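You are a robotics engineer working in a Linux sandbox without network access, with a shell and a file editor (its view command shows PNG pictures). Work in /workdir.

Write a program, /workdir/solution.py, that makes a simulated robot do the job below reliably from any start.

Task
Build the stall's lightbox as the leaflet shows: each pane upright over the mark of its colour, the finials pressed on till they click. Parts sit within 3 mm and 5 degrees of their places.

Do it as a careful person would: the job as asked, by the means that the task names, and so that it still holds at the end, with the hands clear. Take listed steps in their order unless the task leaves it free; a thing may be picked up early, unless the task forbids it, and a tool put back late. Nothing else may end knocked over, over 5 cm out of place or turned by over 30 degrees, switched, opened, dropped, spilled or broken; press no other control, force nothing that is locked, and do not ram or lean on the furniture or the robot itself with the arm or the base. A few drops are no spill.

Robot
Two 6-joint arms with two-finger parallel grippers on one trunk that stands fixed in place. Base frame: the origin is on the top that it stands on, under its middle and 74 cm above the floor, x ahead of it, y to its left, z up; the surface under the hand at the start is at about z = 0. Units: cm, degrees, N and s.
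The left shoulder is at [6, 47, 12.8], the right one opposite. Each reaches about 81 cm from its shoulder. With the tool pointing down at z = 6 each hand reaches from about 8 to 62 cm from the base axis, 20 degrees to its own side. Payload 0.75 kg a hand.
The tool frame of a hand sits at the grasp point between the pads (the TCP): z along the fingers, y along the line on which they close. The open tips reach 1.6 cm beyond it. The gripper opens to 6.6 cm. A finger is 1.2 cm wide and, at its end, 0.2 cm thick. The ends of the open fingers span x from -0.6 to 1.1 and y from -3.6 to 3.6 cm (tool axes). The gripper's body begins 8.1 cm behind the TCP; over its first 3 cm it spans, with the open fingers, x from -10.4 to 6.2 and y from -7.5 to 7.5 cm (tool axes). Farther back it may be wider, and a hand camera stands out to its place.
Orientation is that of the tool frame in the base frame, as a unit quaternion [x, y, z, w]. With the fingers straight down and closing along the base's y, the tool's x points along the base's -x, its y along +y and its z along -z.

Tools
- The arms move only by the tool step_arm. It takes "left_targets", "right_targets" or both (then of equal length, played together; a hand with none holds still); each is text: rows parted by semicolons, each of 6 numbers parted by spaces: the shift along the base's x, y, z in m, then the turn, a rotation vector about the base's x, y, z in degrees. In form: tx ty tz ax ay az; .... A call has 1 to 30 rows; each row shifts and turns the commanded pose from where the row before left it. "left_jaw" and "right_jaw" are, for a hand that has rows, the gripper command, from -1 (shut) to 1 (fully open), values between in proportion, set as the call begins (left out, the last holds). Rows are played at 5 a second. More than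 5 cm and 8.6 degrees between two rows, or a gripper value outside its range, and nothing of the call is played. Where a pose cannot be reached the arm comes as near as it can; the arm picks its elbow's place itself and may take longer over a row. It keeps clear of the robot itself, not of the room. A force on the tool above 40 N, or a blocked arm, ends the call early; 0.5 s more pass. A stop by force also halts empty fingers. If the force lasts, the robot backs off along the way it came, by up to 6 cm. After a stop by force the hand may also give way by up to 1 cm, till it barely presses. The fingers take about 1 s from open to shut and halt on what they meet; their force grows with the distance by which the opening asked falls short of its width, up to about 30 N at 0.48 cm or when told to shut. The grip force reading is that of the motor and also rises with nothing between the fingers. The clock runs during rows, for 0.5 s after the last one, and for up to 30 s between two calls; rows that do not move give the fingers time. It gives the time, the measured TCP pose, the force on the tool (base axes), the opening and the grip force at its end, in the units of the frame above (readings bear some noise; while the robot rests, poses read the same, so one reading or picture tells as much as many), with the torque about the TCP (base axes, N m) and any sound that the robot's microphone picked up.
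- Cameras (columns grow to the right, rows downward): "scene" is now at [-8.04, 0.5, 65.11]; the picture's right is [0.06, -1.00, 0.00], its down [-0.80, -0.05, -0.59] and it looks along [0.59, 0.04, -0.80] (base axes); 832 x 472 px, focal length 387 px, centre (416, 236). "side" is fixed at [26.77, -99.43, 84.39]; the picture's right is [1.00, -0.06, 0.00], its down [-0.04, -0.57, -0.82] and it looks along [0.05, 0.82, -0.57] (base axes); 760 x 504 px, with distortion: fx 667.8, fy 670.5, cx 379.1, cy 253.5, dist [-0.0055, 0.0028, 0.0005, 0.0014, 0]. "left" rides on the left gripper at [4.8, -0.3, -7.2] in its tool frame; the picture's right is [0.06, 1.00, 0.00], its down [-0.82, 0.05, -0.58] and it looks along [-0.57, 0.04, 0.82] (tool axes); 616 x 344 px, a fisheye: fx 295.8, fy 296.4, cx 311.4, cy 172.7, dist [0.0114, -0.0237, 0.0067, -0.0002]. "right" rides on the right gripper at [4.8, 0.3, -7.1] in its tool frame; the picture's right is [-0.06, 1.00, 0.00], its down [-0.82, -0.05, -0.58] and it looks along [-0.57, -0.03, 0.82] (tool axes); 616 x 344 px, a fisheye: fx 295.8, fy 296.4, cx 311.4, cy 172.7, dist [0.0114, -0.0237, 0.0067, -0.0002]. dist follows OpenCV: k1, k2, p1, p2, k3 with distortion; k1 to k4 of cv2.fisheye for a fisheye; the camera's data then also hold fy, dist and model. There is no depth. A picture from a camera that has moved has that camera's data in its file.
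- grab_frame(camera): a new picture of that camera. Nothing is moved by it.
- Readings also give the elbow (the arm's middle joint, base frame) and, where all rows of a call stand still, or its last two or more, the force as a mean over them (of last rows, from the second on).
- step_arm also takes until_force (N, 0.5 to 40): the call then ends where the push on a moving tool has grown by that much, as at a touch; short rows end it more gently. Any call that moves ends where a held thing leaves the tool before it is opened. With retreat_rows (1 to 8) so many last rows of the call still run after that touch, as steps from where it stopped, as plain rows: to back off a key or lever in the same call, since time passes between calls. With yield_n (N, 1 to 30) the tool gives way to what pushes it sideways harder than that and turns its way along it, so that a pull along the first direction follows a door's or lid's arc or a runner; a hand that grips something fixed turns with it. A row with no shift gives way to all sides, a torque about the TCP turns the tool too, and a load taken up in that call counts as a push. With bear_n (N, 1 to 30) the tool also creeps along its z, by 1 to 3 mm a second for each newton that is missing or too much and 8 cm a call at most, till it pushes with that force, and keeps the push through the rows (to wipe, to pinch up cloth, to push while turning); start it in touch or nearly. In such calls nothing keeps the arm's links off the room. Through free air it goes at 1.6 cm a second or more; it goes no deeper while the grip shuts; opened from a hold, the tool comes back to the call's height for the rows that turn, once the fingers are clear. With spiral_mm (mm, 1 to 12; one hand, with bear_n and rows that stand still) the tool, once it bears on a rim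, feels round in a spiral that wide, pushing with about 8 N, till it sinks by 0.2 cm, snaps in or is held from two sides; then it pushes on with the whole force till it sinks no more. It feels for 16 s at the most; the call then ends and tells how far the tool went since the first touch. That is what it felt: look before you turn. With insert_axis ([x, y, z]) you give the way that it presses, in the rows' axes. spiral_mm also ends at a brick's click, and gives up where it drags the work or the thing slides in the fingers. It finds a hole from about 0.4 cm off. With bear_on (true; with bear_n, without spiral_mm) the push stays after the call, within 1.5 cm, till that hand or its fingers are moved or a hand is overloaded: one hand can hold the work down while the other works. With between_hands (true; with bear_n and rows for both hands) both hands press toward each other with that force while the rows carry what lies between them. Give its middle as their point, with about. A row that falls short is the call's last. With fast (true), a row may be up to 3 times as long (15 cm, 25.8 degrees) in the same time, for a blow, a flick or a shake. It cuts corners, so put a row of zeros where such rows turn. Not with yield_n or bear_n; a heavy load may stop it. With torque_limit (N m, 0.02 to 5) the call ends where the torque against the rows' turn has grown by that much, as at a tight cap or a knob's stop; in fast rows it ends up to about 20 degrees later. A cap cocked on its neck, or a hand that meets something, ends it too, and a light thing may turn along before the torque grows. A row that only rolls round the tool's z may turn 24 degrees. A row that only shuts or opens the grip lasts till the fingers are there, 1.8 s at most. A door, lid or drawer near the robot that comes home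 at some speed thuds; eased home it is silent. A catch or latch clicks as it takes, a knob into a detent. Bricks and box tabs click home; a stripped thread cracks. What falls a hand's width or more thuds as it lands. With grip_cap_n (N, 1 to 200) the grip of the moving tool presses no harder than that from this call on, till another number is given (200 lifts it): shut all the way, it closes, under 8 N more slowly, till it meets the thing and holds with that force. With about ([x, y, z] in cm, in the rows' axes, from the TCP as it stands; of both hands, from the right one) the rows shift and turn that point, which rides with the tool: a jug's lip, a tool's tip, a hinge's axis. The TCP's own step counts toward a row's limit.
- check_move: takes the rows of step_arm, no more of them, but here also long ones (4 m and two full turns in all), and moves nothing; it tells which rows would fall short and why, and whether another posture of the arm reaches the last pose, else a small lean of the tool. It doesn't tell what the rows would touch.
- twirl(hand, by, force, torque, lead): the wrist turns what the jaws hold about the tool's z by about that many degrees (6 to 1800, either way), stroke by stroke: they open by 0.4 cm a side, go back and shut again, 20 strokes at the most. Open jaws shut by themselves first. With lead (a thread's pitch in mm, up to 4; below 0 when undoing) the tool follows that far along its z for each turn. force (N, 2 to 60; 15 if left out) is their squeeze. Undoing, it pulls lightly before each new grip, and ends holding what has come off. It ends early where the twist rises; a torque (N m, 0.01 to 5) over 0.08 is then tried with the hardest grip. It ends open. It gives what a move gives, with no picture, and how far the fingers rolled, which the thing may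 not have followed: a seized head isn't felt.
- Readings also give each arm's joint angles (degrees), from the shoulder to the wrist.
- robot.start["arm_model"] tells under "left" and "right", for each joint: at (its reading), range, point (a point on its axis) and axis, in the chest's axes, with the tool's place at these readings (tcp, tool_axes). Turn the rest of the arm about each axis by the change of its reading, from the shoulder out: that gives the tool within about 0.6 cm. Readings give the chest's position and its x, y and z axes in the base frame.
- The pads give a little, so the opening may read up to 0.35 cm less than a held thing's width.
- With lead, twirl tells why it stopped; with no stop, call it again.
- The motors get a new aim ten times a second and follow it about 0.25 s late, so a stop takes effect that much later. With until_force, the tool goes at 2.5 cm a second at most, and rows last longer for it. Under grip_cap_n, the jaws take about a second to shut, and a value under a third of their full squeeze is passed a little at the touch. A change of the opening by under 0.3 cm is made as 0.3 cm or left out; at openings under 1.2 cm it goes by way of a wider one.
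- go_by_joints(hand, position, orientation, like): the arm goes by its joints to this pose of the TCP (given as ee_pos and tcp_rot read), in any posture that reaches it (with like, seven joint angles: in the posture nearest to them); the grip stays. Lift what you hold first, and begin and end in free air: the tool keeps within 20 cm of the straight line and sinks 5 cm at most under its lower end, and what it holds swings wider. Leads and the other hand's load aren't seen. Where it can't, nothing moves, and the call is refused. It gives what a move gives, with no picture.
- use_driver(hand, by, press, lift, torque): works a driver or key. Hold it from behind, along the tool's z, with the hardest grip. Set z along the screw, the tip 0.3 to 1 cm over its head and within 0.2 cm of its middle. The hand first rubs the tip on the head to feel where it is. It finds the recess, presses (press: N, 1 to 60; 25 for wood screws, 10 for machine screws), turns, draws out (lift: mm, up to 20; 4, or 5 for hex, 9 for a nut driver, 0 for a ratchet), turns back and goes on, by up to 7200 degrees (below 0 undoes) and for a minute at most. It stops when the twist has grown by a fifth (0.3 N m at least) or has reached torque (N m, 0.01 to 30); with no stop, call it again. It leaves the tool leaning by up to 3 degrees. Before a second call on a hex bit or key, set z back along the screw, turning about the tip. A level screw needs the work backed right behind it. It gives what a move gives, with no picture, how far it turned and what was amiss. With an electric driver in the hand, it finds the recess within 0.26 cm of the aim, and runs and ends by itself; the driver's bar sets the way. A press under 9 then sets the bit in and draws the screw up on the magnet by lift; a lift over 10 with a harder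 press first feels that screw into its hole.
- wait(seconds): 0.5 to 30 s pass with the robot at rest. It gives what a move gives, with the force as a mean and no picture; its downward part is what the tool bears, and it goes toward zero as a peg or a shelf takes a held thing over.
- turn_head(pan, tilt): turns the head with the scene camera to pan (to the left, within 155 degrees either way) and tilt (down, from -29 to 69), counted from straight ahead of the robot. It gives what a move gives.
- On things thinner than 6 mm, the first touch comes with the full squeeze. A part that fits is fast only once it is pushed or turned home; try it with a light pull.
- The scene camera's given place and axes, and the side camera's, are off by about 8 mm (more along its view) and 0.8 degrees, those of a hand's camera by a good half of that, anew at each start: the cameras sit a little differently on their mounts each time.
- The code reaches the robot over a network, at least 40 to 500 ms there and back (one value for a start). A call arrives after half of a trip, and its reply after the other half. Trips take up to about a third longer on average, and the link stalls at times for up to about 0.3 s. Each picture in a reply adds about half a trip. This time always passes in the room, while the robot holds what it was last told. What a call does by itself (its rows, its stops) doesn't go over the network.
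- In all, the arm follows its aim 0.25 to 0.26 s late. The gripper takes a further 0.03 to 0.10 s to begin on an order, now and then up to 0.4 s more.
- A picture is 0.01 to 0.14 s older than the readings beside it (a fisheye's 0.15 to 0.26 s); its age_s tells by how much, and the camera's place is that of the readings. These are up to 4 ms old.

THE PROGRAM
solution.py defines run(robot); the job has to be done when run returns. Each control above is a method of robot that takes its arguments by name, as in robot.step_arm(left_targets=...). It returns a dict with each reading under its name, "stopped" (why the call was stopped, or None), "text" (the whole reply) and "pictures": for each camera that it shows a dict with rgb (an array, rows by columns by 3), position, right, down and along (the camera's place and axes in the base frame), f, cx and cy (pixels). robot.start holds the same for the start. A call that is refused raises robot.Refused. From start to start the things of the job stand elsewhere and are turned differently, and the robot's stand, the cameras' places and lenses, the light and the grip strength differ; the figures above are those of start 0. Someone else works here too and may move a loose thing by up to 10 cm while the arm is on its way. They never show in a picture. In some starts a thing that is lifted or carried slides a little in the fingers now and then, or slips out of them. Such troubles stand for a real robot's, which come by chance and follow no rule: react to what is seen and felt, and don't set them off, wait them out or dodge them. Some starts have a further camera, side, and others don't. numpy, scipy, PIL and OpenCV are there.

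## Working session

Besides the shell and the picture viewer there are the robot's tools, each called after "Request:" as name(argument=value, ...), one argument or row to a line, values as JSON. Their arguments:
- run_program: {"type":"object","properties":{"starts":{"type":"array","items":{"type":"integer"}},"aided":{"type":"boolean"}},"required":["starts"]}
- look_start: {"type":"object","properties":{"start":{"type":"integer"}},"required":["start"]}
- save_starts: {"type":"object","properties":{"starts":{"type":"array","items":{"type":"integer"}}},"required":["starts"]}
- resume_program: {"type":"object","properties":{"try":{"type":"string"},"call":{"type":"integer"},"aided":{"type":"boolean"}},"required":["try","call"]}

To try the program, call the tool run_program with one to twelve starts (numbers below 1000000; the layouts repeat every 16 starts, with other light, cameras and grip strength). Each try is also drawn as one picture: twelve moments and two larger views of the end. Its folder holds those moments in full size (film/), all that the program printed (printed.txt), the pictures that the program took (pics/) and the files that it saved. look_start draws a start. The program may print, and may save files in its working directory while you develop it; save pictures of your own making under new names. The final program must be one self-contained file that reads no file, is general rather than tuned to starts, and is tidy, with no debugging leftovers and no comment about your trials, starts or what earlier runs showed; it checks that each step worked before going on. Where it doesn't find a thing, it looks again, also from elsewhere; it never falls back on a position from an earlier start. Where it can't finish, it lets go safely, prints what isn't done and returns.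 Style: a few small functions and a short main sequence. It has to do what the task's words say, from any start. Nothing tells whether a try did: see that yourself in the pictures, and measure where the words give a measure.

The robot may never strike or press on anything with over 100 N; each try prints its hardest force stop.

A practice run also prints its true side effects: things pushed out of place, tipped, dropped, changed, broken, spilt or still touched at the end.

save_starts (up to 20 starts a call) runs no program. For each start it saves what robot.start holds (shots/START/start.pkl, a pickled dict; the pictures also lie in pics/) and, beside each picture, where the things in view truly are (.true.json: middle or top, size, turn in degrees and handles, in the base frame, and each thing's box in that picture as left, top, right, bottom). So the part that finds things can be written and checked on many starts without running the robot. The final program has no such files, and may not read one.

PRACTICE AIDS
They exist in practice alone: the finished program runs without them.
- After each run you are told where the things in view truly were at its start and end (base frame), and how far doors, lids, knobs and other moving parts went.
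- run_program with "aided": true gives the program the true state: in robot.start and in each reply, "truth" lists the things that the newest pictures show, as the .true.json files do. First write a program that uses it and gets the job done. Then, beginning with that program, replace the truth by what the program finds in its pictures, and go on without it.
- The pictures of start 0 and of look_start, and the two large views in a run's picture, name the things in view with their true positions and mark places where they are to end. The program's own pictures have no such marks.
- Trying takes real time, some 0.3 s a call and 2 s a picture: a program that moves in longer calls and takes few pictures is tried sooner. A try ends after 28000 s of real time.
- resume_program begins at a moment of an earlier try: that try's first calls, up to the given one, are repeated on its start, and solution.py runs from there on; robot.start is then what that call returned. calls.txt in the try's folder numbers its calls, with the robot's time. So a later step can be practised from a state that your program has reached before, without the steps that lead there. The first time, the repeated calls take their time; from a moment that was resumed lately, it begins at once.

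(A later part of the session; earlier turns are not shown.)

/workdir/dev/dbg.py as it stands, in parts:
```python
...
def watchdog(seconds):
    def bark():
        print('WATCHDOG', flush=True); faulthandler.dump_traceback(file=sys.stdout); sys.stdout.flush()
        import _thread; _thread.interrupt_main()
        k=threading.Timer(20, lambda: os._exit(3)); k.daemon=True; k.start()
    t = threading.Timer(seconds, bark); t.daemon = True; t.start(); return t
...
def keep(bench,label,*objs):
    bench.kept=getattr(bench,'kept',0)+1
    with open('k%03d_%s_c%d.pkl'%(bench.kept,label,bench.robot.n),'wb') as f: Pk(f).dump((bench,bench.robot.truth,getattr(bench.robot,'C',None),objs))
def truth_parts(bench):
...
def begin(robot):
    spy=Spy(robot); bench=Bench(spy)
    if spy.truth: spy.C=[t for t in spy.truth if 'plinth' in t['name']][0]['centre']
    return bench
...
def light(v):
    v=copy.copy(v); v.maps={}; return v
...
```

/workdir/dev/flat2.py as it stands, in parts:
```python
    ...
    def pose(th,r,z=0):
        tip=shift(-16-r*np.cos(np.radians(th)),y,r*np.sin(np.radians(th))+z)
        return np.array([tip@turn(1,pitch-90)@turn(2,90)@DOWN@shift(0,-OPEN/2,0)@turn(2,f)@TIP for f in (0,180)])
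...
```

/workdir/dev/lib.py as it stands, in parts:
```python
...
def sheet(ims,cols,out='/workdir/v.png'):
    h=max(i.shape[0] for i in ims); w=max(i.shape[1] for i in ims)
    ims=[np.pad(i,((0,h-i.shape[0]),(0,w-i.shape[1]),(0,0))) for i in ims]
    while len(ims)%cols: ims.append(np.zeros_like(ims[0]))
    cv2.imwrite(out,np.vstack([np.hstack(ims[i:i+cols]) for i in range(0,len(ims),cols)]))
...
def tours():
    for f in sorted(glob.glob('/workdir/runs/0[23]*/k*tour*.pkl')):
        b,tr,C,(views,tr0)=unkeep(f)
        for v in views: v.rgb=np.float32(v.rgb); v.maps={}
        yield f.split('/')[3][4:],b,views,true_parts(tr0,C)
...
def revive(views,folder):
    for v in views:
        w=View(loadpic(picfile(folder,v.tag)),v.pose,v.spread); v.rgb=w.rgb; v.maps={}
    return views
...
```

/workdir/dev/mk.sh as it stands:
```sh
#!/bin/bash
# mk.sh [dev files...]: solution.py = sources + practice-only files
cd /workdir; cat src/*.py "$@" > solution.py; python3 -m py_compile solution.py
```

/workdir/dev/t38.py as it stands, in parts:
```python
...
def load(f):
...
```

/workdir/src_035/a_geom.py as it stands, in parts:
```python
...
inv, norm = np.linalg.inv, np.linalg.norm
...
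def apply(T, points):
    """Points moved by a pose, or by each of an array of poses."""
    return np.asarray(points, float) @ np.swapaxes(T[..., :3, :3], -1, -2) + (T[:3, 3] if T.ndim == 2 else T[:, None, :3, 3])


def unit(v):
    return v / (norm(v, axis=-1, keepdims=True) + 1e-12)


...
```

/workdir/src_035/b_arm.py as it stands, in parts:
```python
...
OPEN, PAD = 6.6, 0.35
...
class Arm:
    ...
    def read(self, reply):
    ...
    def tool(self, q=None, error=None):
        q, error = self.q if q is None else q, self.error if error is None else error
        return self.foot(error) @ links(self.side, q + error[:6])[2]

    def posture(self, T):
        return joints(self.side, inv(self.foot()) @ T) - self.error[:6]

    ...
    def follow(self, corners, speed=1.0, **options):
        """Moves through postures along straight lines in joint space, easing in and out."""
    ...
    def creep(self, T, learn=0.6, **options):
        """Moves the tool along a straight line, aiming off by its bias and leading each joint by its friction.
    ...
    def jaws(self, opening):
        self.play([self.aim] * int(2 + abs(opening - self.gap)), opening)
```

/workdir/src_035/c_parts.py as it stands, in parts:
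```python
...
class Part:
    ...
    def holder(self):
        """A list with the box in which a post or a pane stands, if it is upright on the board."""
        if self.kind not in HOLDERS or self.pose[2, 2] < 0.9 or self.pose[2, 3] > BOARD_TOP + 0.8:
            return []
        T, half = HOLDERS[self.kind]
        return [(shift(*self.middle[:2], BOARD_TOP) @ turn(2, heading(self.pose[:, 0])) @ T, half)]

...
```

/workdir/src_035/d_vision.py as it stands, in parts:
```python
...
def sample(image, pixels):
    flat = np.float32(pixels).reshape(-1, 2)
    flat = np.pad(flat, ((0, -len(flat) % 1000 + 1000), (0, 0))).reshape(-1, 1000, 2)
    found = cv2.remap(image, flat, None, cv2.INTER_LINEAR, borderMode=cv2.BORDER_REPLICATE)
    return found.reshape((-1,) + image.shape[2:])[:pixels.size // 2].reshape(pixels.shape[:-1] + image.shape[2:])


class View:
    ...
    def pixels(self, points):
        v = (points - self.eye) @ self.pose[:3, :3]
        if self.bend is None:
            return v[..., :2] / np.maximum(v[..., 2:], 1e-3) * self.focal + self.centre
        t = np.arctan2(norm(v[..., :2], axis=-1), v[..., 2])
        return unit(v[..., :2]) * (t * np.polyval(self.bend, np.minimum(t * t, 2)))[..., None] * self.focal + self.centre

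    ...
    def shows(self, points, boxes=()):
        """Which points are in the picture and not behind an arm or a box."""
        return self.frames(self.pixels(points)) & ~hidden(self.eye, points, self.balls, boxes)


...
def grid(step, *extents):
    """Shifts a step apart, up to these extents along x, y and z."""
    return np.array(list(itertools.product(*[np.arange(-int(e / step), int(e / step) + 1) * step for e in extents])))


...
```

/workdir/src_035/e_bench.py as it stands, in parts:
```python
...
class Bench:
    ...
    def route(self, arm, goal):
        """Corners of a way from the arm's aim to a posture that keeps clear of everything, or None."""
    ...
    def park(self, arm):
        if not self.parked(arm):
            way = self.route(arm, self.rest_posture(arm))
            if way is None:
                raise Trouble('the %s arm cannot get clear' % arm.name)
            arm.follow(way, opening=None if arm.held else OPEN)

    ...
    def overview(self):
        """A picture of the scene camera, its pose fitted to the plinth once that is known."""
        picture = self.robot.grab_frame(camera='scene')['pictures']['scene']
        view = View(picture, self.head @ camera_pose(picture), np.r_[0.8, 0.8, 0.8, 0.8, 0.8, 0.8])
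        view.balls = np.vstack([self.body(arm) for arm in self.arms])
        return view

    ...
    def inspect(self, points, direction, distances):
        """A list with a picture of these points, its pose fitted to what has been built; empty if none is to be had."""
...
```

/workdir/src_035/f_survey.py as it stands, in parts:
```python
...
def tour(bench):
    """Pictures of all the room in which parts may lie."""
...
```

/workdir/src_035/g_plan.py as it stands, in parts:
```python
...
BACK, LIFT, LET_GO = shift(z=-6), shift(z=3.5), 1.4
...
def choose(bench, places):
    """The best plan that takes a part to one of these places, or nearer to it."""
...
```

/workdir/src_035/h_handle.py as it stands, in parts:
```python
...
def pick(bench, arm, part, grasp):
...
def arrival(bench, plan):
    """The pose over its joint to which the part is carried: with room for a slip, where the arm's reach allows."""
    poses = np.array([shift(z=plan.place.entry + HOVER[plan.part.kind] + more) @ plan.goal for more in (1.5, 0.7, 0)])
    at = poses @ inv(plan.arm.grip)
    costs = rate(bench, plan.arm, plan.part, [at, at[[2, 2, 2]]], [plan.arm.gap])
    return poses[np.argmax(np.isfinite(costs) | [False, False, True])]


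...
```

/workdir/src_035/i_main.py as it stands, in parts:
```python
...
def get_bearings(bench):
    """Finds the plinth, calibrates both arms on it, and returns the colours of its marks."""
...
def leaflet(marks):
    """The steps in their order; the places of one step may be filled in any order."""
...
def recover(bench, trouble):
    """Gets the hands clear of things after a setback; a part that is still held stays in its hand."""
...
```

```bash
cd /workdir && cat dev/flat2.py dev/dbg.py dev/lib.py dev/draw.py; ls runs/038_start21 runs/037* | head -60
```

```text
def flat_truth(bench,colour):
    bench.robot.grab_frame(camera='scene')
    t=[t for t in bench.robot.truth if t['name'].startswith(colour+' lightbox')]
    if not t: return None,None
    t=t[0]; c=np.array(t['centre'])-[bench.robot.C[0],bench.robot.C[1],0]
    return shift(*c)@turn(2,t['yaw']+90)@turn(1,90)@shift(z=-6.25),'%s yaw %d tilt %d %s'%(c,t['yaw'],t['tilt'],t.get('foot_top_z'))
def drop_flat(bench,arm,part,x,y,z=0):
    g,c=GRASPS['pane']; c=rate_picks(bench,arm,part,[part.pose],g)[0]+c+np.abs(g[:,2,3]-11)
    pick(bench,arm,part,g[c.argmin()])
    poses=np.array([shift(x,y,z+0.6)@turn(2,a)@shift(-6)@turn(1,l) for a in range(0,360,15) for l in (40,50)])
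    at=poses@inv(arm.grip); cost=rate(bench,arm,part,[at,at@BACK,LIFT@at],(OPEN,OPEN,OPEN))
    goal=poses[cost.argmin()]; print('drop cost',cost.min())
    carry(bench,arm,LIFT@goal,goal); arm.creep(goal@inv(arm.grip)); arm.held=None; arm.jaws(OPEN); arm.creep(arm.tool()@BACK,learn=0)
    part.pose=shift(x,y,z+0.2)@turn(1,90)@shift(z=-6.25); bench.park(arm)
    part.pose,s=flat_truth(bench,part.colour); print('lies',s)

def level(part,z=0.2):
    P=part.pose; n=P[:3,0]*np.sign(P[2,0]); P=moved(P,np.r_[0,0,0,np.degrees(np.cross(n,Z))]); return shift(z=z-apply(P,6.25*Z)[2])@P
TIP=shift(-PAD,0,-1.6)
def best(bench,arm,part,stations,gap=OPEN):
    cost=rate(bench,arm,part,[shift(z=0.4)@s for s in stations],[gap]*len(stations)); print('  cost',cost.min()); return cost.argmin()
def drag(bench,arm,part,press):
    T,s=flat_truth(bench,part.colour); part.pose=T; c=part.middle; yaw=heading(T[:,2]); dyaw=(0-yaw+45)%90-45
    L=12.5 if abs((yaw+dyaw+45)%180-45)<45 else 10
    at=np.array([shift(*c[:2],0.4)@turn(2,a)@DOWN@TIP for a in range(0,360,30)])
    to=shift(-16-L/2+0.3-c[0],-27-c[1])@shift(*c)@turn(2,dyaw)@shift(*-c)@at
    k=best(bench,arm,part,[at,to]); at,to=at[k],to[k]
    bench.travel(arm,arm.posture(at@BACK),opening=OPEN); arm.creep(at@shift(z=-2),opening=5); arm.settle(at@shift(z=-0.6)); arm.creep(at@shift(z=press),learn=0)
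    print('DRAG',press,'from',s,'by',gap_between(at,to),'F',arm.force,gap_between(at,arm.tool())); v=gap_between(at,to); z0=arm.tool()[2,3]
    for sh in (0.33,0.66,1):
        arm.creep(moved(at,v*sh)@shift(z=press),learn=0); print('  ',flat_truth(bench,part.colour)[1],'F',arm.force,gap_between(moved(at,v*sh),arm.tool()))
    arm.creep(arm.tool()@BACK,learn=0); part.pose,s=flat_truth(bench,part.colour); print('  dragged',s); return L
def stand(bench,arm,part,L,pitch,over,press):
    y=part.middle[1]; print('STAND pitch',pitch,'over',over,'press',press,'L',L)
    def pose(th,r,z=0):
        tip=shift(-16-r*np.cos(np.radians(th)),y,r*np.sin(np.radians(th))+z)
        return np.array([tip@turn(1,pitch-90)@turn(2,90)@DOWN@shift(0,-OPEN/2,0)@turn(2,f)@TIP for f in (0,180)])
    k=best(bench,arm,part,[pose(0,L+1),pose(45,L),pose(90,L)]); P=lambda *a:pose(*a)[k]
    bench.travel(arm,arm.posture(shift(z=4)@P(0,L+1.5)),opening=OPEN); bench.look(arm)
    arm.settle(P(0,L+1.5,0.7)); arm.creep(P(0,L+1.5,-press),learn=0); print('  down',arm.force,gap_between(P(0,L+1.5),arm.tool()))
    def tip():
        t=apply(arm.tool(),[[PAD,s*OPEN/2,1.6] for s in (1,-1)]); t=t[t[:,0].argmin()]; return np.hypot(t[0]+16,t[2]),np.degrees(np.arctan2(t[2],-16-t[0]))
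    r=L+1.5
    for _ in range(7):
        want=r-over; arm.creep(P(0,want,-press),learn=0); r=tip()[0]; print('  push want %.2f r %.2f'%(want,r),arm.force)
        if r>want+0.6*over and r<L+0.6: break
    print('  ',flat_truth(bench,part.colour)[1]); bench.look(arm)
    for th in (3,7,13,20,28,36,44,52,60):
        arm.creep(P(th,max(r,L-1.5)-over),learn=0); r,a=tip(); print('  th',th,'r %.2f a %.1f'%(r,a),arm.force,flat_truth(bench,part.colour)[1])
        if th in (20,44,60): bench.look(arm)
    arm.creep(P(35,L+0.5),learn=0); arm.creep(P(15,L+2,1),learn=0); arm.creep(shift(z=6)@arm.tool(),learn=0); print('  end',flat_truth(bench,part.colour)[1])
def drops(bench,marks):
    places=[p for step in leaflet(marks) for p in step if p.kind=='pane']; rnd=np.random.default_rng(int(bench.parts[8].pose[0,3]*100+5000))
    while places:
        plan=choose(bench,places); arm,grasp=(plan.arm.partner,plan.giver[0]) if plan.giver else (plan.arm,plan.grasp); part=plan.part
        places=[p for p in places if p.colour!=part.colour]
        pick(bench,arm,part,grasp); goal=plan.giver[1] if plan.giver else arrival(bench,plan)
        way=np.vstack([arm.aim,bench.route(arm,arm.posture(goal@inv(arm.grip)))]); s=rnd.uniform(0,0.8)*(len(way)-1); i=int(s)
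        arm.follow(np.vstack([way[1:i+1],way[i]+(s-i)*(way[i+1]-way[i])])); where=part.middle; arm.held=None; arm.jaws(OPEN)
        arm.creep(arm.tool()@BACK,learn=0); bench.parts.remove(part); bench.park(arm); print('DROP',part,'from',where,'->',flat_truth(bench,part.colour)[1])
def run(robot):
    watchdog(1500); bench=DBG['bench']=begin(robot); marks=get_bearings(bench)
    bench.parts=truth_parts(bench); bench.fixtures=[b for p in bench.parts for b in p.holder()]
    cx=[t for t in robot.start['truth'] if 'candle' in t['name']][0]['centre'][0]
    arm=bench.arms[1]; part=[p for p in bench.parts if p.colour=='orange'][0]
    drop_flat(bench,arm,part,-27,-25)
    for pitch,over,press in {24.9:((80,0.5,0.3),(45,0.6,0.3)),23.7:((65,0.4,0.2),(38,0.8,0.2)),18.8:((38,1.0,0.45),(55,0.8,0.45))}[cx]:
        try: L=drag(bench,arm,part,press); stand(bench,arm,part,L,pitch,over,press)
        except Trouble as t: print('trouble',t); arm.creep(shift(z=6)@arm.tool(),learn=0)


# ======== practice-only helpers
import pickle, time, faulthandler, threading, os, sys
np.set_printoptions(suppress=True,linewidth=200,precision=2)
def watchdog(seconds):
    def bark():
        print('WATCHDOG', flush=True); faulthandler.dump_traceback(file=sys.stdout); sys.stdout.flush()
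        import _thread; _thread.interrupt_main()
        k=threading.Timer(20, lambda: os._exit(3)); k.daemon=True; k.start()
    t = threading.Timer(seconds, bark); t.daemon = True; t.start(); return t
class Spy:
    def __init__(s,robot): s.r=robot; s.start=robot.start; s.Refused=robot.Refused; s.last=robot.start; s.n=0; s.truth=robot.start.get('truth'); s.t=0; s.log=[]
    def __getattr__(s,k):
        if k=='C': return None
        f=getattr(s.r,k)
        def g(**a):
            r=f(**a); s.n+=1; s.truth=r.get('truth',s.truth); s.t=r.get('time_s',s.t)
            if 'time_s' in r:
                s.last=r
                extra=[l for l in r['text'].split('\n') if not l.startswith(('time_s','left_','right_','chest','head','left joints','right joints'))]
                extra=[l for l in extra if not l.startswith(('stops so far','stopped in'))]
                if extra or r['stopped']: print('   #%d t=%.0f'%(s.n,s.t),r['stopped'] or '',extra)
            return r
        return g
def true_things(bench,name):
    tr=bench.robot.truth; C=np.array(bench.robot.C)
    return [(np.array(t['centre'])-[C[0],C[1],0],t['yaw'],t['tilt']) for t in tr if name in t['name']]
def true_near(bench,part):
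    c=apply(part.pose,[0,0,{'post':8.05,'pane':6.25,'roof':2.7,'finial':1.3,'candle':3.35}[part.kind]])
    L=true_things(bench,part.kind)
    if not L: return 'no truth'
    t=min(L,key=lambda t:norm(t[0]-c))
    return '%s true %s yaw %d tilt %d | est-true %s yaw %.1f tilt %.1f'%(part,t[0],t[1],t[2],c-t[0],heading(part.pose[:,0]),angle(part.pose[:3,2],Z))
def snap(bench,view,things,label='',s=1.5):
    bench.snaps=getattr(bench,'snaps',0)+1
    cv2.imwrite('s%03d_%s.jpg'%(bench.snaps,label.replace(' ','_')),draw(view,things,[bench.plinth]+bench.parts,s=s,label='%d %s'%(bench.snaps,label)),[cv2.IMWRITE_JPEG_QUALITY,88])
class Pk(pickle.Pickler):
    def persistent_id(s,o):
        if isinstance(o,type) and o.__module__=='<run_path>': return o.__name__
        if isinstance(o,Spy): return 'None'
        if isinstance(o,np.ndarray) and o.dtype==np.float32 and o.ndim==3: return 'blank'
def keep(bench,label,*objs):
    bench.kept=getattr(bench,'kept',0)+1
    with open('k%03d_%s_c%d.pkl'%(bench.kept,label,bench.robot.n),'wb') as f: Pk(f).dump((bench,bench.robot.truth,getattr(bench.robot,'C',None),objs))
def truth_parts(bench):
    out=[]
    for t in bench.robot.start['truth']:
        k=t['name'].split()[-1]
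        if k not in BLOCKS: continue
        c=np.array(t['centre'])-[bench.robot.C[0],bench.robot.C[1],0]
        if k=='finial': T=shift(*c)@turn(2,t['yaw']-90)@turn(1,90)@shift(z=-1.3)
        else: T=shift(*c)@turn(2,t['yaw']+(90 if k=='pane' else 0))@shift(z=-t['size'][2]/2)
        out.append(Part(k,T,t['name'].split()[0] if k=='pane' else None))
    return out
def begin(robot):
    spy=Spy(robot); bench=Bench(spy)
    if spy.truth: spy.C=[t for t in spy.truth if 'plinth' in t['name']][0]['centre']
    return bench
class Upk(pickle.Unpickler):
    def persistent_load(s,n): return None if n=='None' else np.zeros((344,616,3),'f4') if n=='blank' else globals()[n]
def resume(robot,path):
    bench,truth,C,objs=Upk(open(path,'rb')).load()
    spy=Spy(robot); spy.C=C; spy.truth=spy.truth or truth; spy.n=int(path.split('_c')[-1][:-4]); bench.robot=spy
    for a in bench.arms:
        a.robot=spy
        if getattr(a,'open_view',None) is None: a.open_view=View(pickle.load(open('/workdir/shots/0/start.pkl','rb'))['pictures'][a.name],a.tool()@a.mount(),np.ones(6),a); a.open_view.cover_fingers(a.mount(),OPEN)
    return bench,objs
def tru(bench,part):
    c=apply(part.pose,[0,0,{'post':8.05,'pane':6.25,'roof':2.7,'finial':1.3,'candle':3.35}[part.kind]])
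    return min(true_things(bench,part.kind),key=lambda t:norm(t[0]-c))
_adjust=adjust; DBG=dict(bench=None,tag='',snap=True)
class PkV(Pk):
    pass
def light(v):
    v=copy.copy(v); v.maps={}; return v
def adjust(views,things,others=(),reaches=(6,3,2)):
    b=DBG['bench']; real=[t for t in things if isinstance(t,Part)]
    if b is None or not real or sys._getframe(1).f_code.co_name not in ('sight','measure'): return _adjust(views,things,others,reaches)
    before=[t.pose for t in list(views)+list(things)]; _adjust(views,things,others,reaches); p=real[0]
    who=sys._getframe(2).f_code.co_name; b.snaps=getattr(b,'snaps',0)+1
    print(' [%d] #%d %s %s fit %.2f/%d moved %s'%(b.snaps,b.robot.n,who,true_near(b,p) if b.robot.truth else '%s at %s'%(p,p.pose[:3,3]),p.fit,p.support,gap_between(before[len(views)+list(things).index(p)],p.pose)))
    ims=[draw(v,things,[b.plinth]+b.parts,s=1,label='%d %s %s'%(b.snaps,who,v.arm.name if v.arm else 'scene'))[:344,:616] for v in views]
    cv2.imwrite('s%03d_%s.jpg'%(b.snaps,p.kind),np.hstack(ims),[cv2.IMWRITE_JPEG_QUALITY,85])
    vs=[light(v) for v in views]
    for v,T in zip(vs,before): v.fitted=v.pose; v.pose=T
    with open('v%03d_%s.pkl'%(b.snaps,p.kind),'wb') as f: Pk(f).dump((b,b.robot.truth,getattr(b.robot,'C',None) if b.robot.truth else None,(vs,list(things),before[len(views):])))
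_vinit=View.__init__
def vinit(self,picture,pose,spread,arm=None):
    _vinit(self,picture,pose,spread,arm); b=DBG['bench']
    if b: self.tag='%03d_%s'%(b.robot.n+1,arm.name if arm else 'scene')
View.__init__=vinit
def _pid(s,o):
    if isinstance(o,type) and o.__module__=='<run_path>': return o.__name__
    if isinstance(o,Spy): return 'None'
    if isinstance(o,np.ndarray) and o.dtype==np.float32 and o.ndim>=2 and o.size>1e5: return 'blank'
Pk.persistent_id=_pid
import glob,pickle,json,sys,os,time
exec(''.join(open(f).read() for f in sorted(glob.glob('/workdir/src/*.py'))))
np.set_printoptions(suppress=True,linewidth=170,precision=2)
exec(open('/workdir/dev/draw.py').read())
def loadpic(f):
    d=json.load(open(f[:-4]+'.json')); d['rgb']=cv2.imread(f)[:,:,::-1].copy(); return d
def sheet(ims,cols,out='/workdir/v.png'):
    h=max(i.shape[0] for i in ims); w=max(i.shape[1] for i in ims)
    ims=[np.pad(i,((0,h-i.shape[0]),(0,w-i.shape[1]),(0,0))) for i in ims]
    while len(ims)%cols: ims.append(np.zeros_like(ims[0]))
    cv2.imwrite(out,np.vstack([np.hstack(ims[i:i+cols]) for i in range(0,len(ims),cols)]))
def nominal(h):
    sd=SIDES[h]; r=unit(np.array([0.06*sd,0.998,0])); a=np.array([-0.574,0.0345*sd,0.818]); a=unit(a-r*(r@a))
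    M=shift(4.75,-0.29*sd,-7.09); M[:3,:3]=np.column_stack([r,np.cross(a,r),a]); return M

class Upk(pickle.Unpickler):
    def persistent_load(s,n): return None if n=='None' else np.zeros((344,616,3),'f4') if n=='blank' else globals()[n]
import gc
def unkeep(f):
    gc.collect(); return Upk(open(f,'rb')).load()
def true_parts(tr,C):
    out=[]
    for t in tr:
        k=t['name'].split()[-1]
        if k not in BLOCKS: continue
        c=np.array(t['centre'])-[C[0],C[1],0]
        if k=='finial' or (k=='candle' and t['tilt']>60): T=shift(*c)@turn(2,t['yaw']-90)@turn(1,90)@shift(z=-1.3 if k=='finial' else -3.35)
        else: T=shift(*c)@turn(2,t['yaw']+(90 if k=='pane' else 0))@shift(z=-t['size'][2]/2)
        out.append(Part(k,T,t['name'].split()[0] if k=='pane' else None))
    return out
def ideal(s):
    st=pickle.load(open('/workdir/shots/%d/start.pkl'%s,'rb')); tr={}
    for f in glob.glob('/workdir/shots/%d/pics/*.true.json'%s):
        for t in json.load(open(f))['things']: tr[(t['name'],tuple(t.get('centre',())))]=t
    tr=list(tr.values())
    class R:
        start=st
        def grab_frame(s,camera): return st
    b=Bench(R()); C=[t for t in tr if 'plinth' in t['name']][0]['centre']; b.head=shift(-C[0],-C[1])
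    for a in b.arms: a.base=b.head
    b.parts=true_parts(tr,C); return b,C
def tours():
    for f in sorted(glob.glob('/workdir/runs/0[23]*/k*tour*.pkl')):
        b,tr,C,(views,tr0)=unkeep(f)
        for v in views: v.rgb=np.float32(v.rgb); v.maps={}
        yield f.split('/')[3][4:],b,views,true_parts(tr0,C)
def picfile(folder,tag):
    grabs=[int(l.split()[0]) for l in open(folder+'/calls.txt') if 'grab_frame' in l]
    pics=[f for f in sorted(glob.glob(folder+'/pics/*.png'),key=lambda f:int(f.split('/')[-1].split('_')[0])) if '/000_' not in f]
    n=int(tag.split('_')[0])-1; f=pics[grabs.index(n)-len(grabs)]
    assert f.endswith(tag.split('_')[1]+'.png'),(f,tag); return f
def revive(views,folder):
    for v in views:
        w=View(loadpic(picfile(folder,v.tag)),v.pose,v.spread); v.rgb=w.rgb; v.maps={}
    return views
def vload(f):
    b,tr,C,(vs,things,before)=unkeep(f); revive(vs,os.path.dirname(f)); return b,tr,C,vs,things,before
def draw(view,things,others=(),s=2,reach=2,label=''):
    im=cv2.resize(np.uint8(np.clip(view.rgb[:,:,::-1]*0.9,0,1)**0.8*255),None,fx=s,fy=s,interpolation=cv2.INTER_CUBIC)
    al=list(things)+list(others)
    v0=view
    for t in things:
        view=v0.of(t)
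        for pts,dirs,paint in outline(view,t,al):
            for u in view.pixels(apply(t.pose,pts)): cv2.circle(im,tuple(np.int32(((u+0.5)*s-0.5)*16)),14,(255,0,255),-1,cv2.LINE_AA,4)
        pts,tg,n,_=trace(view,t,al,reach)
        if len(pts):
            u=view.pixels(apply(t.pose,pts)); ok=abs(((tg-u)*n).sum(1))<1.3
            for v in u[ok]: cv2.circle(im,tuple(np.int32(((v+0.5)*s-0.5)*16)),16,(255,255,0),-1,cv2.LINE_AA,4)
    if view.bend is not None and view.pose[2,1]>0: im=cv2.rotate(im,cv2.ROTATE_180)
    cv2.putText(im,label,(4,14),0,0.5,(0,255,255),1)
    return im
runs/037_start0:
calls.txt
film
film.png
pics
printed.txt
s001_pane.jpg
solution.py
v001_pane.pkl

runs/037_start2:
calls.txt
film
film.png
pics
printed.txt
s001_pane.jpg
s002_pane.jpg
s003_pane.jpg
s004_pane.jpg
solution.py
v001_pane.pkl
v002_pane.pkl
v003_pane.pkl
v004_pane.pkl

runs/037_start3:
calls.txt
film
film.png
pics
printed.txt
s001_pane.jpg
s002_pane.jpg
s003_pane.jpg
s004_pane.jpg
solution.py
v001_pane.pkl
v002_pane.pkl
v003_pane.pkl
v004_pane.pkl

runs/037_start4:
calls.txt
film
film.png
pics
printed.txt
s001_pane.jpg
s002_pane.jpg
s003_pane.jpg
s004_pane.jpg
solution.py
v001_pane.pkl
v002_pane.pkl
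v003_pane.pkl
v004_pane.pkl

runs/037_start5:
calls.txt
```

```bash
cd /workdir && cat dev/flat1.py | head -120; cat dev/full.py; grep -l "pane is not in the fingers" runs/*/printed.txt
```

```text
def flat_truth(bench,colour):
    bench.robot.grab_frame(camera='scene')
    t=[t for t in bench.robot.truth if t['name'].startswith(colour+' lightbox')]
    if not t: return None,None
    t=t[0]; c=np.array(t['centre'])-[bench.robot.C[0],bench.robot.C[1],0]
    return shift(*c)@turn(2,t['yaw']+90)@turn(1,90)@shift(z=-6.25),'%s yaw %d tilt %d %s'%(c,t['yaw'],t['tilt'],t.get('foot_top_z'))
def drop_flat(bench,arm,part,x,y,z=0):
    g,c=GRASPS['pane']; c=rate_picks(bench,arm,part,[part.pose],g)[0]+c+np.abs(g[:,2,3]-11)
    pick(bench,arm,part,g[c.argmin()])
    poses=np.array([shift(x,y,z+0.6)@turn(2,a)@shift(-6)@turn(1,l) for a in range(0,360,15) for l in (40,50)])
    at=poses@inv(arm.grip); cost=rate(bench,arm,part,[at,at@BACK,LIFT@at],(OPEN,OPEN,OPEN))
    goal=poses[cost.argmin()]; print('drop cost',cost.min())
    carry(bench,arm,LIFT@goal,goal); arm.creep(goal@inv(arm.grip)); arm.held=None; arm.jaws(OPEN); arm.creep(arm.tool()@BACK,learn=0)
    part.pose=shift(x,y,z+0.2)@turn(1,90)@shift(z=-6.25); bench.park(arm)
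    part.pose,s=flat_truth(bench,part.colour); print('lies',s)
def corner_grasps(h):
    out=[]
    for sy,sz,flip,up in itertools.product((1,-1),(1,-1),(0,180),(1,-1)):
        d=np.array([0,-sy,-sz])/2**.5; p=np.array([0.2*up,5*sy,6.25+6.25*sz])+h*d
        T=shift(*p); T[:3,:3]=np.column_stack([d,np.cross(up*X,d),up*X]); out.append(T@turn(2,flip)@shift(-PAD,0,-1.6))
    return np.array(out)
def trial(bench,arm,part,h,cap,press):
    g=corner_grasps(h); cost=rate_picks(bench,arm,part,[shift(z=0.25)@part.pose],g)[0]; G=g[cost.argmin()]
    print('TRIAL h',h,'cap',cap,'press',press,'cost',cost.min(),'t',bench.robot.t)
    bench.travel(arm,arm.posture(part.pose@G@BACK),opening=OPEN)
    print(' sight',sight(bench,arm,part))
    level=part.middle[2]-0.2
    P=part.pose; n=P[:3,0]*np.sign(P[2,0]); P=moved(P,np.r_[0,0,0,np.degrees(np.cross(n,Z))]); P=shift(z=(0.2 if level<0.5 else 1.0)-apply(P,6.25*Z)[2])@P
    at=P@G; arm.creep(at@shift(z=-3),opening=OPEN); arm.settle(at@shift(z=-0.9)); arm.creep(at@shift(z=press),learn=0)
    print(' down',gap_between(at,arm.tool()),arm.force); bench.look(arm)
    arm.play([arm.aim]*10,0,grip_cap_n=cap); print(' shut gap',arm.gap,bench.robot.last[arm.name+'_gripper_force'],flat_truth(bench,part.colour)[1]); bench.look(arm)
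    start=arm.tool()
    try:
        for z in (1.5,5,10,16):
            arm.creep(shift(z=z)@start,learn=0.3); print(' lift',z,'gap',arm.gap,flat_truth(bench,part.colour)[1])
            if arm.gap<0.5: break
        else:
            bench.look(arm)
            for z in (10,5,1.5,0.2): arm.creep(shift(z=z)@start@shift(0,0,0),learn=0)
            print(' back gap',arm.gap,flat_truth(bench,part.colour)[1])
    except Trouble as t: print(' ',t)
    arm.play([arm.aim]*7,OPEN,grip_cap_n=200); arm.creep(shift(z=8)@start,learn=0)
    T,s=flat_truth(bench,part.colour); print(' after',s); part.pose=T if T is not None else part.pose
def run(robot):
    watchdog(1500); bench=DBG['bench']=begin(robot); get_bearings(bench)
    bench.parts=truth_parts(bench); bench.fixtures=[b for p in bench.parts for b in p.holder()]
    arm=bench.arms[1]; part=[p for p in bench.parts if p.colour=='orange'][0]
    drop_flat(bench,arm,part,-27,-22)
    for h,cap,press in ((1.7,200,0.3),(1.7,8,0.3),(0.8,15,0.3),(2.2,200,0.1)):
        try: trial(bench,arm,part,h,cap,press)
        except Trouble as t: print('trouble',t)

_choose,_recover,_fill,_find,_stock,_grooves,_put_in,_splay,_bear=choose,recover,fill,find,take_stock,find_grooves,put_in,splay,bear_down
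def choose(bench,places):
    t0=time.process_time(); p=_choose(bench,places); T=(np.eye(4) if p.goal is None else p.goal)@p.grasp
    print('JOB #%d %s %s'%(bench.robot.n,p.part,p.part.pose[:3,3]),p.arm.name,'giver' if p.giver else '','setdown' if p.place is None else '','held' if any(a.held for a in bench.arms) else '','cost %.1f z %.1f tilt %+.0f az %.0f early %d t=%.0f cpu %.0f'%(p.cost,p.grasp[2,3],angle(T[:3,2],-Z)*np.sign(T[2,0]),heading(T[:3,2]),p.early,bench.robot.t,time.process_time()-t0),flush=True)
    return p
def recover(bench,trouble):
    import traceback
    print('   in','/'.join(f.name for f in traceback.extract_tb(sys.exc_info()[2])[1:]),'#%d'%bench.robot.n,[(a.name,a.gap,str(a.held)) for a in bench.arms],flush=True); _recover(bench,trouble)
def take_stock(bench):
    keep(bench,'step',DBG['marks'],DBG['step'],sys._getframe(1).f_locals['places']); _stock(bench)
def find(b,views,kind,colour):
    p=_find(b,views,kind,colour)
    if DBG.get('seen')!=b.robot.n: DBG['seen']=b.robot.n; keep(b,'tour',[light(v) for v in views],b.robot.start.get('truth'))
    print('   found',kind,colour,p and '%.2f'%merit(p),p and (true_near(b,p) if b.robot.truth else p.pose[:3,3])); return p
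def find_grooves(bench,views,post):
    n=len(views); _grooves(bench,views,post); print('   grooves',len(views)-n,true_near(bench,post) if bench.robot.truth else heading(post.pose[:,0]))
def put_in(bench,plan):
    _put_in(bench,plan); print('DONE',plan.part,tru(bench,plan.part) if bench.robot.truth else '','t=%.0f'%bench.robot.t,flush=True)
def splay(bench,plan,views):
    s=_splay(bench,plan,views); print('   splay %.2f'%s); return s
def bear_down(arm):
    T,q,aim,n=arm.tool(),arm.q,arm.aim,arm.robot.n; r=_bear(arm)
    J=np.array([gap_between(arm.tool(),arm.tool(arm.q+0.01*e))/0.01 for e in np.eye(6)]).T
    print('   pressed',arm.name,'held' if arm.held else 'astride',arm.force,r,'steps',arm.robot.n-n,'moved',gap_between(T,arm.tool()),'lag',arm.aim-arm.q,'tau',arm.force@J[:3]*0.573); return r
import resource
RESUME=None
LAST=99
WATCH=7000
def run(robot):
    watchdog(WATCH); t0=time.time()
    if RESUME: bench,(marks,first,places)=resume(robot,RESUME); DBG['bench']=bench
    else:
        bench=DBG['bench']=begin(robot); first=0; places=None
    try:
        if not RESUME: marks=get_bearings(bench); print(marks,'t=%.0f'%bench.robot.t)
        for k,step in list(enumerate(leaflet(marks)))[first:LAST]:
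            DBG['marks'],DBG['step']=marks,k
            fill(bench,places if places and k==first else step)
        press_home(bench); print('The lightbox is built.')
    except Trouble as trouble: print('Gave up:',trouble)
    stand_back(bench); print('END t=%.0f real %.0f cpu %.0f MB %d'%(bench.robot.t,time.time()-t0,time.process_time(),resource.getrusage(0).ru_maxrss/1024))
runs/030_start49/printed.txt
runs/037_start2/printed.txt
```

```bash
cd /workdir && grep -h "DROP" runs/03[67]*/printed.txt; python3 -c "
import json
for t in json.load(open('shots/0/pics/000_scene.true.json'))['things']:
    if 'pane' in t['name'] or 'hold' in t['name']: print(t)
" | head -8; cat runs/035_start96/printed.txt | tail -12;  cat runs/035_start101/printed.txt | tail -8; grep -h "pane" runs/0[23]*/printed.txt | grep Setback | sort | uniq -c; ls runs/037_start2/pics | head -50
```

```text
DROP orange pane from [ -1.12 -33.67  12.74] -> [ -4.  -32.6   2.9] yaw -92 tilt 107 [0.8, 4.9]
DROP green pane from [ 7.82 -8.83 24.02] -> [12.8  2.3  1.4] yaw 0 tilt 90 [0.8, 2.0]
DROP yellow pane from [ 4.74 -8.92 19.74] -> [  6.3 -20.2   5.8] yaw -116 tilt 90 [0.8, 10.8]
DROP green pane from [ 15.39 -23.    28.92] -> [ 26.4 -44.1   0.2] yaw 89 tilt 90 [0.0, 0.4]
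DROP orange pane from [-11.31 -38.28  19.54] -> [-13.  -50.    1.2] yaw 7 tilt 89 [0.0, 2.4]
DROP yellow pane from [ 4.56 -7.56 20.34] -> [ 7.4 -8.5  3.6] yaw -167 tilt 115 [0.8, 6.4]
DROP pink pane from [  4.73 -12.89  12.16] -> [ 10.3 -18.    3.2] yaw -129 tilt 90 [3.0, 3.4]
DROP yellow pane from [  1.47 -14.38  14.23] -> [  4.6 -10.9   3. ] yaw -26 tilt 76 [0.7, 5.4]
DROP pink pane from [  4.98 -12.47  13.14] -> [  5.6 -13.1   3.6] yaw -55 tilt 81 [2.0, 5.2]
DROP orange pane from [ -2.   -32.79  10.79] -> [ -1.7 -33.6   7. ] yaw -90 tilt 4 [0.8, 13.3]
DROP green pane from [  5.97 -13.59  19.14] -> [  5.2 -24.2   2.4] yaw -90 tilt 77 [0.7, 4.0]
{'name': 'green lightbox pane', 'centre': [46.5, -30.5, 7.1], 'size': [10.0, 0.4, 12.5], 'yaw': -90.0, 'tilt': 2, 'foot_top_z': [0.8, 13.3], 'box': [551, 175, 622, 220]}
{'name': 'orange lightbox pane', 'centre': [35.0, -30.5, 7.1], 'size': [10.0, 0.4, 12.5], 'yaw': -90.0, 'tilt': 2, 'foot_top_z': [0.8, 13.3], 'box': [560, 221, 640, 265]}
{'name': 'yellow lightbox pane', 'centre': [35.0, -17.0, 7.1], 'size': [10.0, 0.4, 12.5], 'yaw': -90.0, 'tilt': 2, 'foot_top_z': [0.8, 13.3], 'box': [491, 217, 560, 262]}
{'name': 'pink lightbox pane', 'centre': [46.5, -17.0, 7.1], 'size': [10.0, 0.4, 12.5], 'yaw': -90.0, 'tilt': 2, 'foot_top_z': [0.8, 13.3], 'box': [488, 172, 548, 217]}
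Setback: the pink pane cannot be taken.
Setback: the pink pane cannot be taken.
Setback: the pink pane cannot be taken.
Setback: the pink pane cannot be taken.
Setback: the pink pane cannot be taken.
Setback: the pink pane cannot be taken.
Setback: the pink pane cannot be taken.
Setback: the pink pane cannot be taken.
Setback: the pink pane cannot be taken.
Setback: the pink pane cannot be taken.
Setback: the pink pane cannot be taken.
Gave up: a pane could not be put in. Not in place: 1 x roof. Not in place: 1 x pane. Not in place: 4 x finial.
Setback: the pink pane cannot be taken.
Setback: the pink pane cannot be taken.
Setback: the pink pane cannot be taken.
Setback: the pink pane cannot be taken.
Setback: the pink pane cannot be taken.
Setback: the pink pane cannot be taken.
Setback: the pink pane cannot be taken.
Gave up: a pane could not be put in. Not in place: 1 x roof. Not in place: 1 x pane. Not in place: 4 x finial.
     20 Setback: no hand can bring the pink pane to its place.
      1 Setback: the green pane does not sit right.
      2 Setback: the green pane has shifted in the fingers.
      1 Setback: the green pane is not where it was.
      1 Setback: the orange pane is not in the fingers.
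     14 Setback: the pink pane cannot be found.
     36 Setback: the pink pane cannot be taken.
      3 Setback: the pink pane has shifted in the fingers.
      1 Setback: the yellow pane does not go down.
      2 Setback: the yellow pane has shifted in the fingers.
000_left.json
000_left.png
000_right.json
000_right.png
000_scene.json
000_scene.png
000_side.json
000_side.png
005_scene.json
005_scene.png
007_left.json
007_left.png
010_left.json
010_left.png
012_left.json
012_left.png
015_left.json
015_left.png
019_right.json
019_right.png
022_right.json
022_right.png
024_right.json
024_right.png
027_right.json
027_right.png
029_right.json
029_right.png
034_right.json
034_right.png
036_right.json
036_right.png
051_scene.json
051_scene.png
054_right.json
054_right.png
058_right.json
058_right.png
072_scene.json
072_scene.png
075_right.json
075_right.png
077_right.json
077_right.png
091_scene.json
091_scene.png
093_right.json
093_right.png
096_right.json
096_right.png
```

View /workdir/runs/037_start2/film.png

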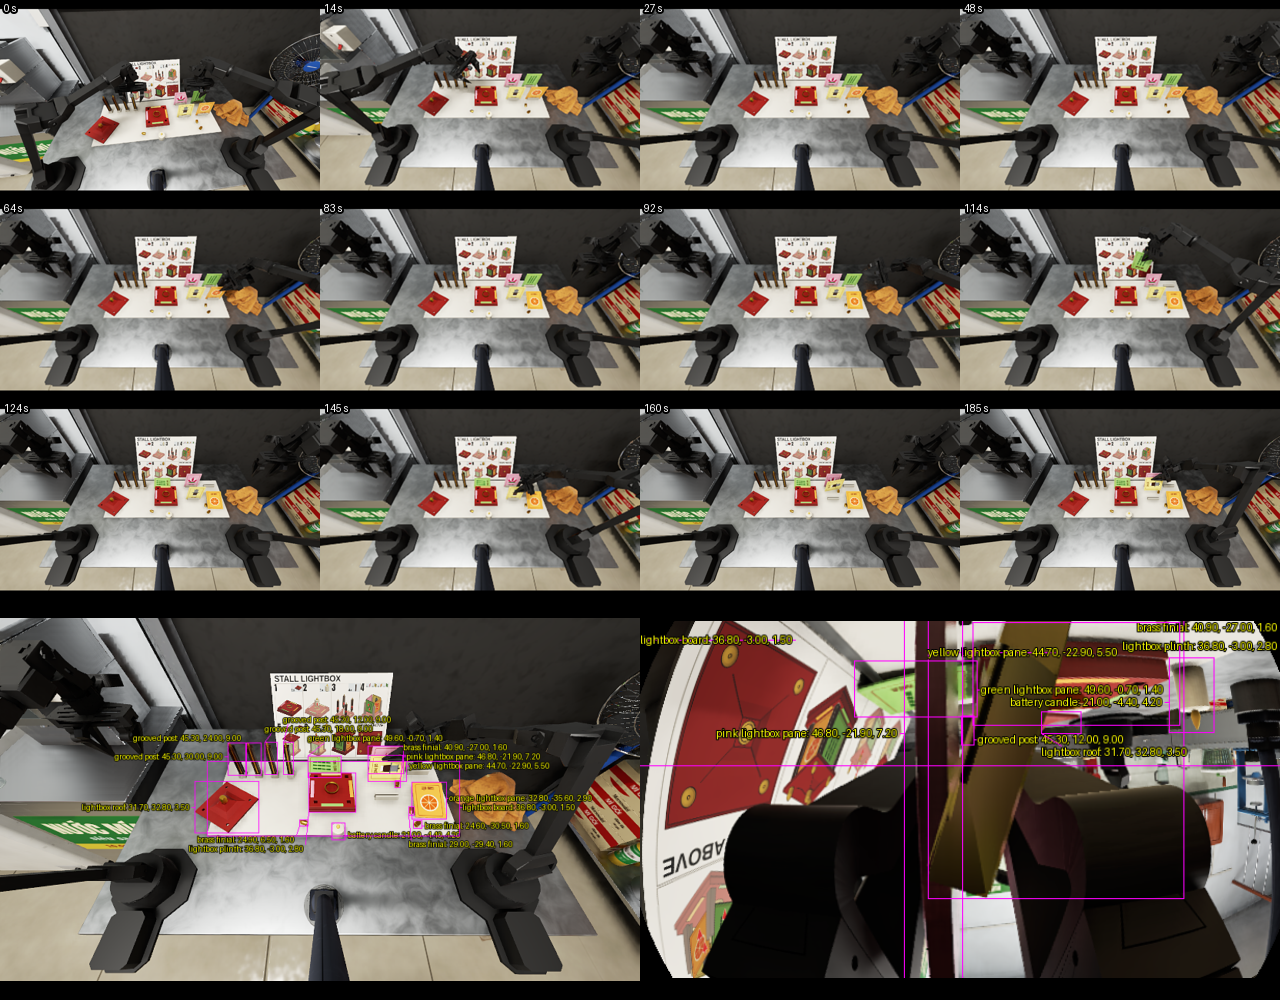

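```bash
cd /workdir && cat > /tmp/faces.py <<'E'
exec(open('/workdir/dev/lib.py').read())
ims=[]
for name,b,views,parts in itertools.islice(tours(),0,40,8):
    f=glob.glob('/workdir/runs/0*_'+name)[0]
    row=[]
    for p in sorted([p for p in parts if p.kind=='pane'],key=lambda p:p.colour):
        for sgn in (1,-1):
            ys,zs=np.meshgrid(np.linspace(-5,5,100),np.linspace(12.5,0,125))
            P=apply(p.pose,np.c_[np.full(ys.size,0.2*sgn),ys.ravel(),zs.ravel()])
            boxes=[bx for o in parts if o is not p for bx in o.boxes()]
            sc=[v.shows(P[::37],boxes).mean()*sgn*(unit(v.eye-p.middle)@p.pose[:3,0])*v.focal[0]/norm(v.eye-p.middle) for v in views]
            v=views[np.argmax(sc)]
            if not v.rgb.any():
                try: revive([v],[d for d in glob.glob('/workdir/runs/0[23]*_'+name)][-1])
                except Exception as e: print(e)
            im=sample(v.rgb,v.pixels(P)).reshape(125,100,3)
            row.append(cv2.resize(np.uint8(np.clip(im[:,:,::-1]*0.9,0,1)*255),None,fx=1.5,fy=1.5))
    ims+=row; print(name)
sheet(ims,8)
E
python3 /tmp/faces.py
```

```text
start1
start26
start34
start48
start48
```

View /workdir/v.png

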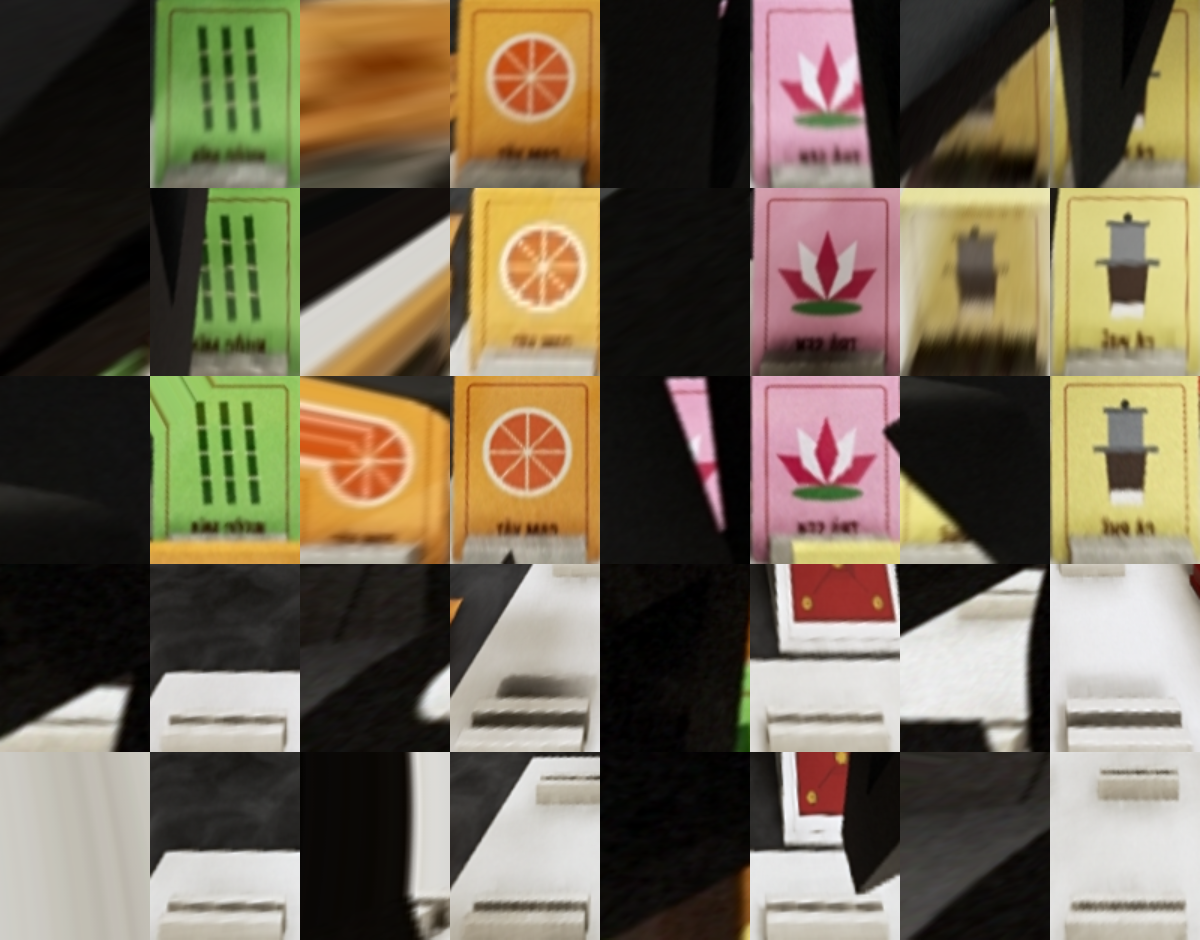

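```bash
cd /workdir && cat > dev/fall1.py <<'E'

def pane_truth(bench,colour):
    t=[t for t in bench.robot.truth if t['name'].startswith(colour+' lightbox')]
    if not t: return None,None
    t=t[0]; c=np.array(t['centre'])-[bench.robot.C[0],bench.robot.C[1],0]
    return c,'%s yaw %d tilt %d %s'%(c,t['yaw'],t['tilt'],t.get('foot_top_z'))
def spill(bench,places,rnd):
    plan=choose(bench,places); arm,grasp=(plan.arm.partner,plan.giver[0]) if plan.giver else (plan.arm,plan.grasp); part=plan.part
    pick(bench,arm,part,grasp); goal=plan.giver[1] if plan.giver else arrival(bench,plan)
    way=np.vstack([arm.aim,bench.route(arm,arm.posture(goal@inv(arm.grip)))]); s=rnd.uniform(0.25,0.95)*(len(way)-1); i=int(s)
    arm.follow(np.vstack([way[1:i+1],way[i]+(s-i)*(way[i+1]-way[i])])); where=part.middle; arm.held=None; arm.jaws(OPEN)
    arm.creep(arm.tool()@BACK,learn=0); bench.parts.remove(part); bench.lost.append(part); bench.park(arm); bench.overview()
    print('DROP',part,'from',where,'->',pane_truth(bench,part.colour)[1]); return part
def run(robot):
    watchdog(1500); bench=DBG['bench']=begin(robot); marks=get_bearings(bench)
    bench.parts=truth_parts(bench); bench.fixtures=[b for p in bench.parts for b in p.holder()]
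    places=[p for step in leaflet(marks) for p in step if p.kind=='pane']; rnd=np.random.default_rng(int(bench.parts[8].pose[0,3]*100+7000))
    for _ in range(3):
        try:
            places=[places[k] for k in rnd.permutation(len(places))]
            part=spill(bench,places[:1],rnd); places=places[1:]
        except Trouble as t: print(t); recover(bench,t); break
    views=tour(bench); spots={p.colour:pane_truth(bench,p.colour) for p in bench.lost}; close={}
    for colour,(c,s) in spots.items():
        if c is not None: close[colour]=[light(v) for d in ([-0.7,0,1],[0,-0.5,1]) for v in bench.inspect(grid(4,4,4,0)+c,np.array(d),(24,29))]
    keep(bench,'fall',[light(v) for v in views],close,spots)
E
dev/mk.sh dev/draw.py dev/dbg.py dev/fall1.py
```

```text
(no output)
```

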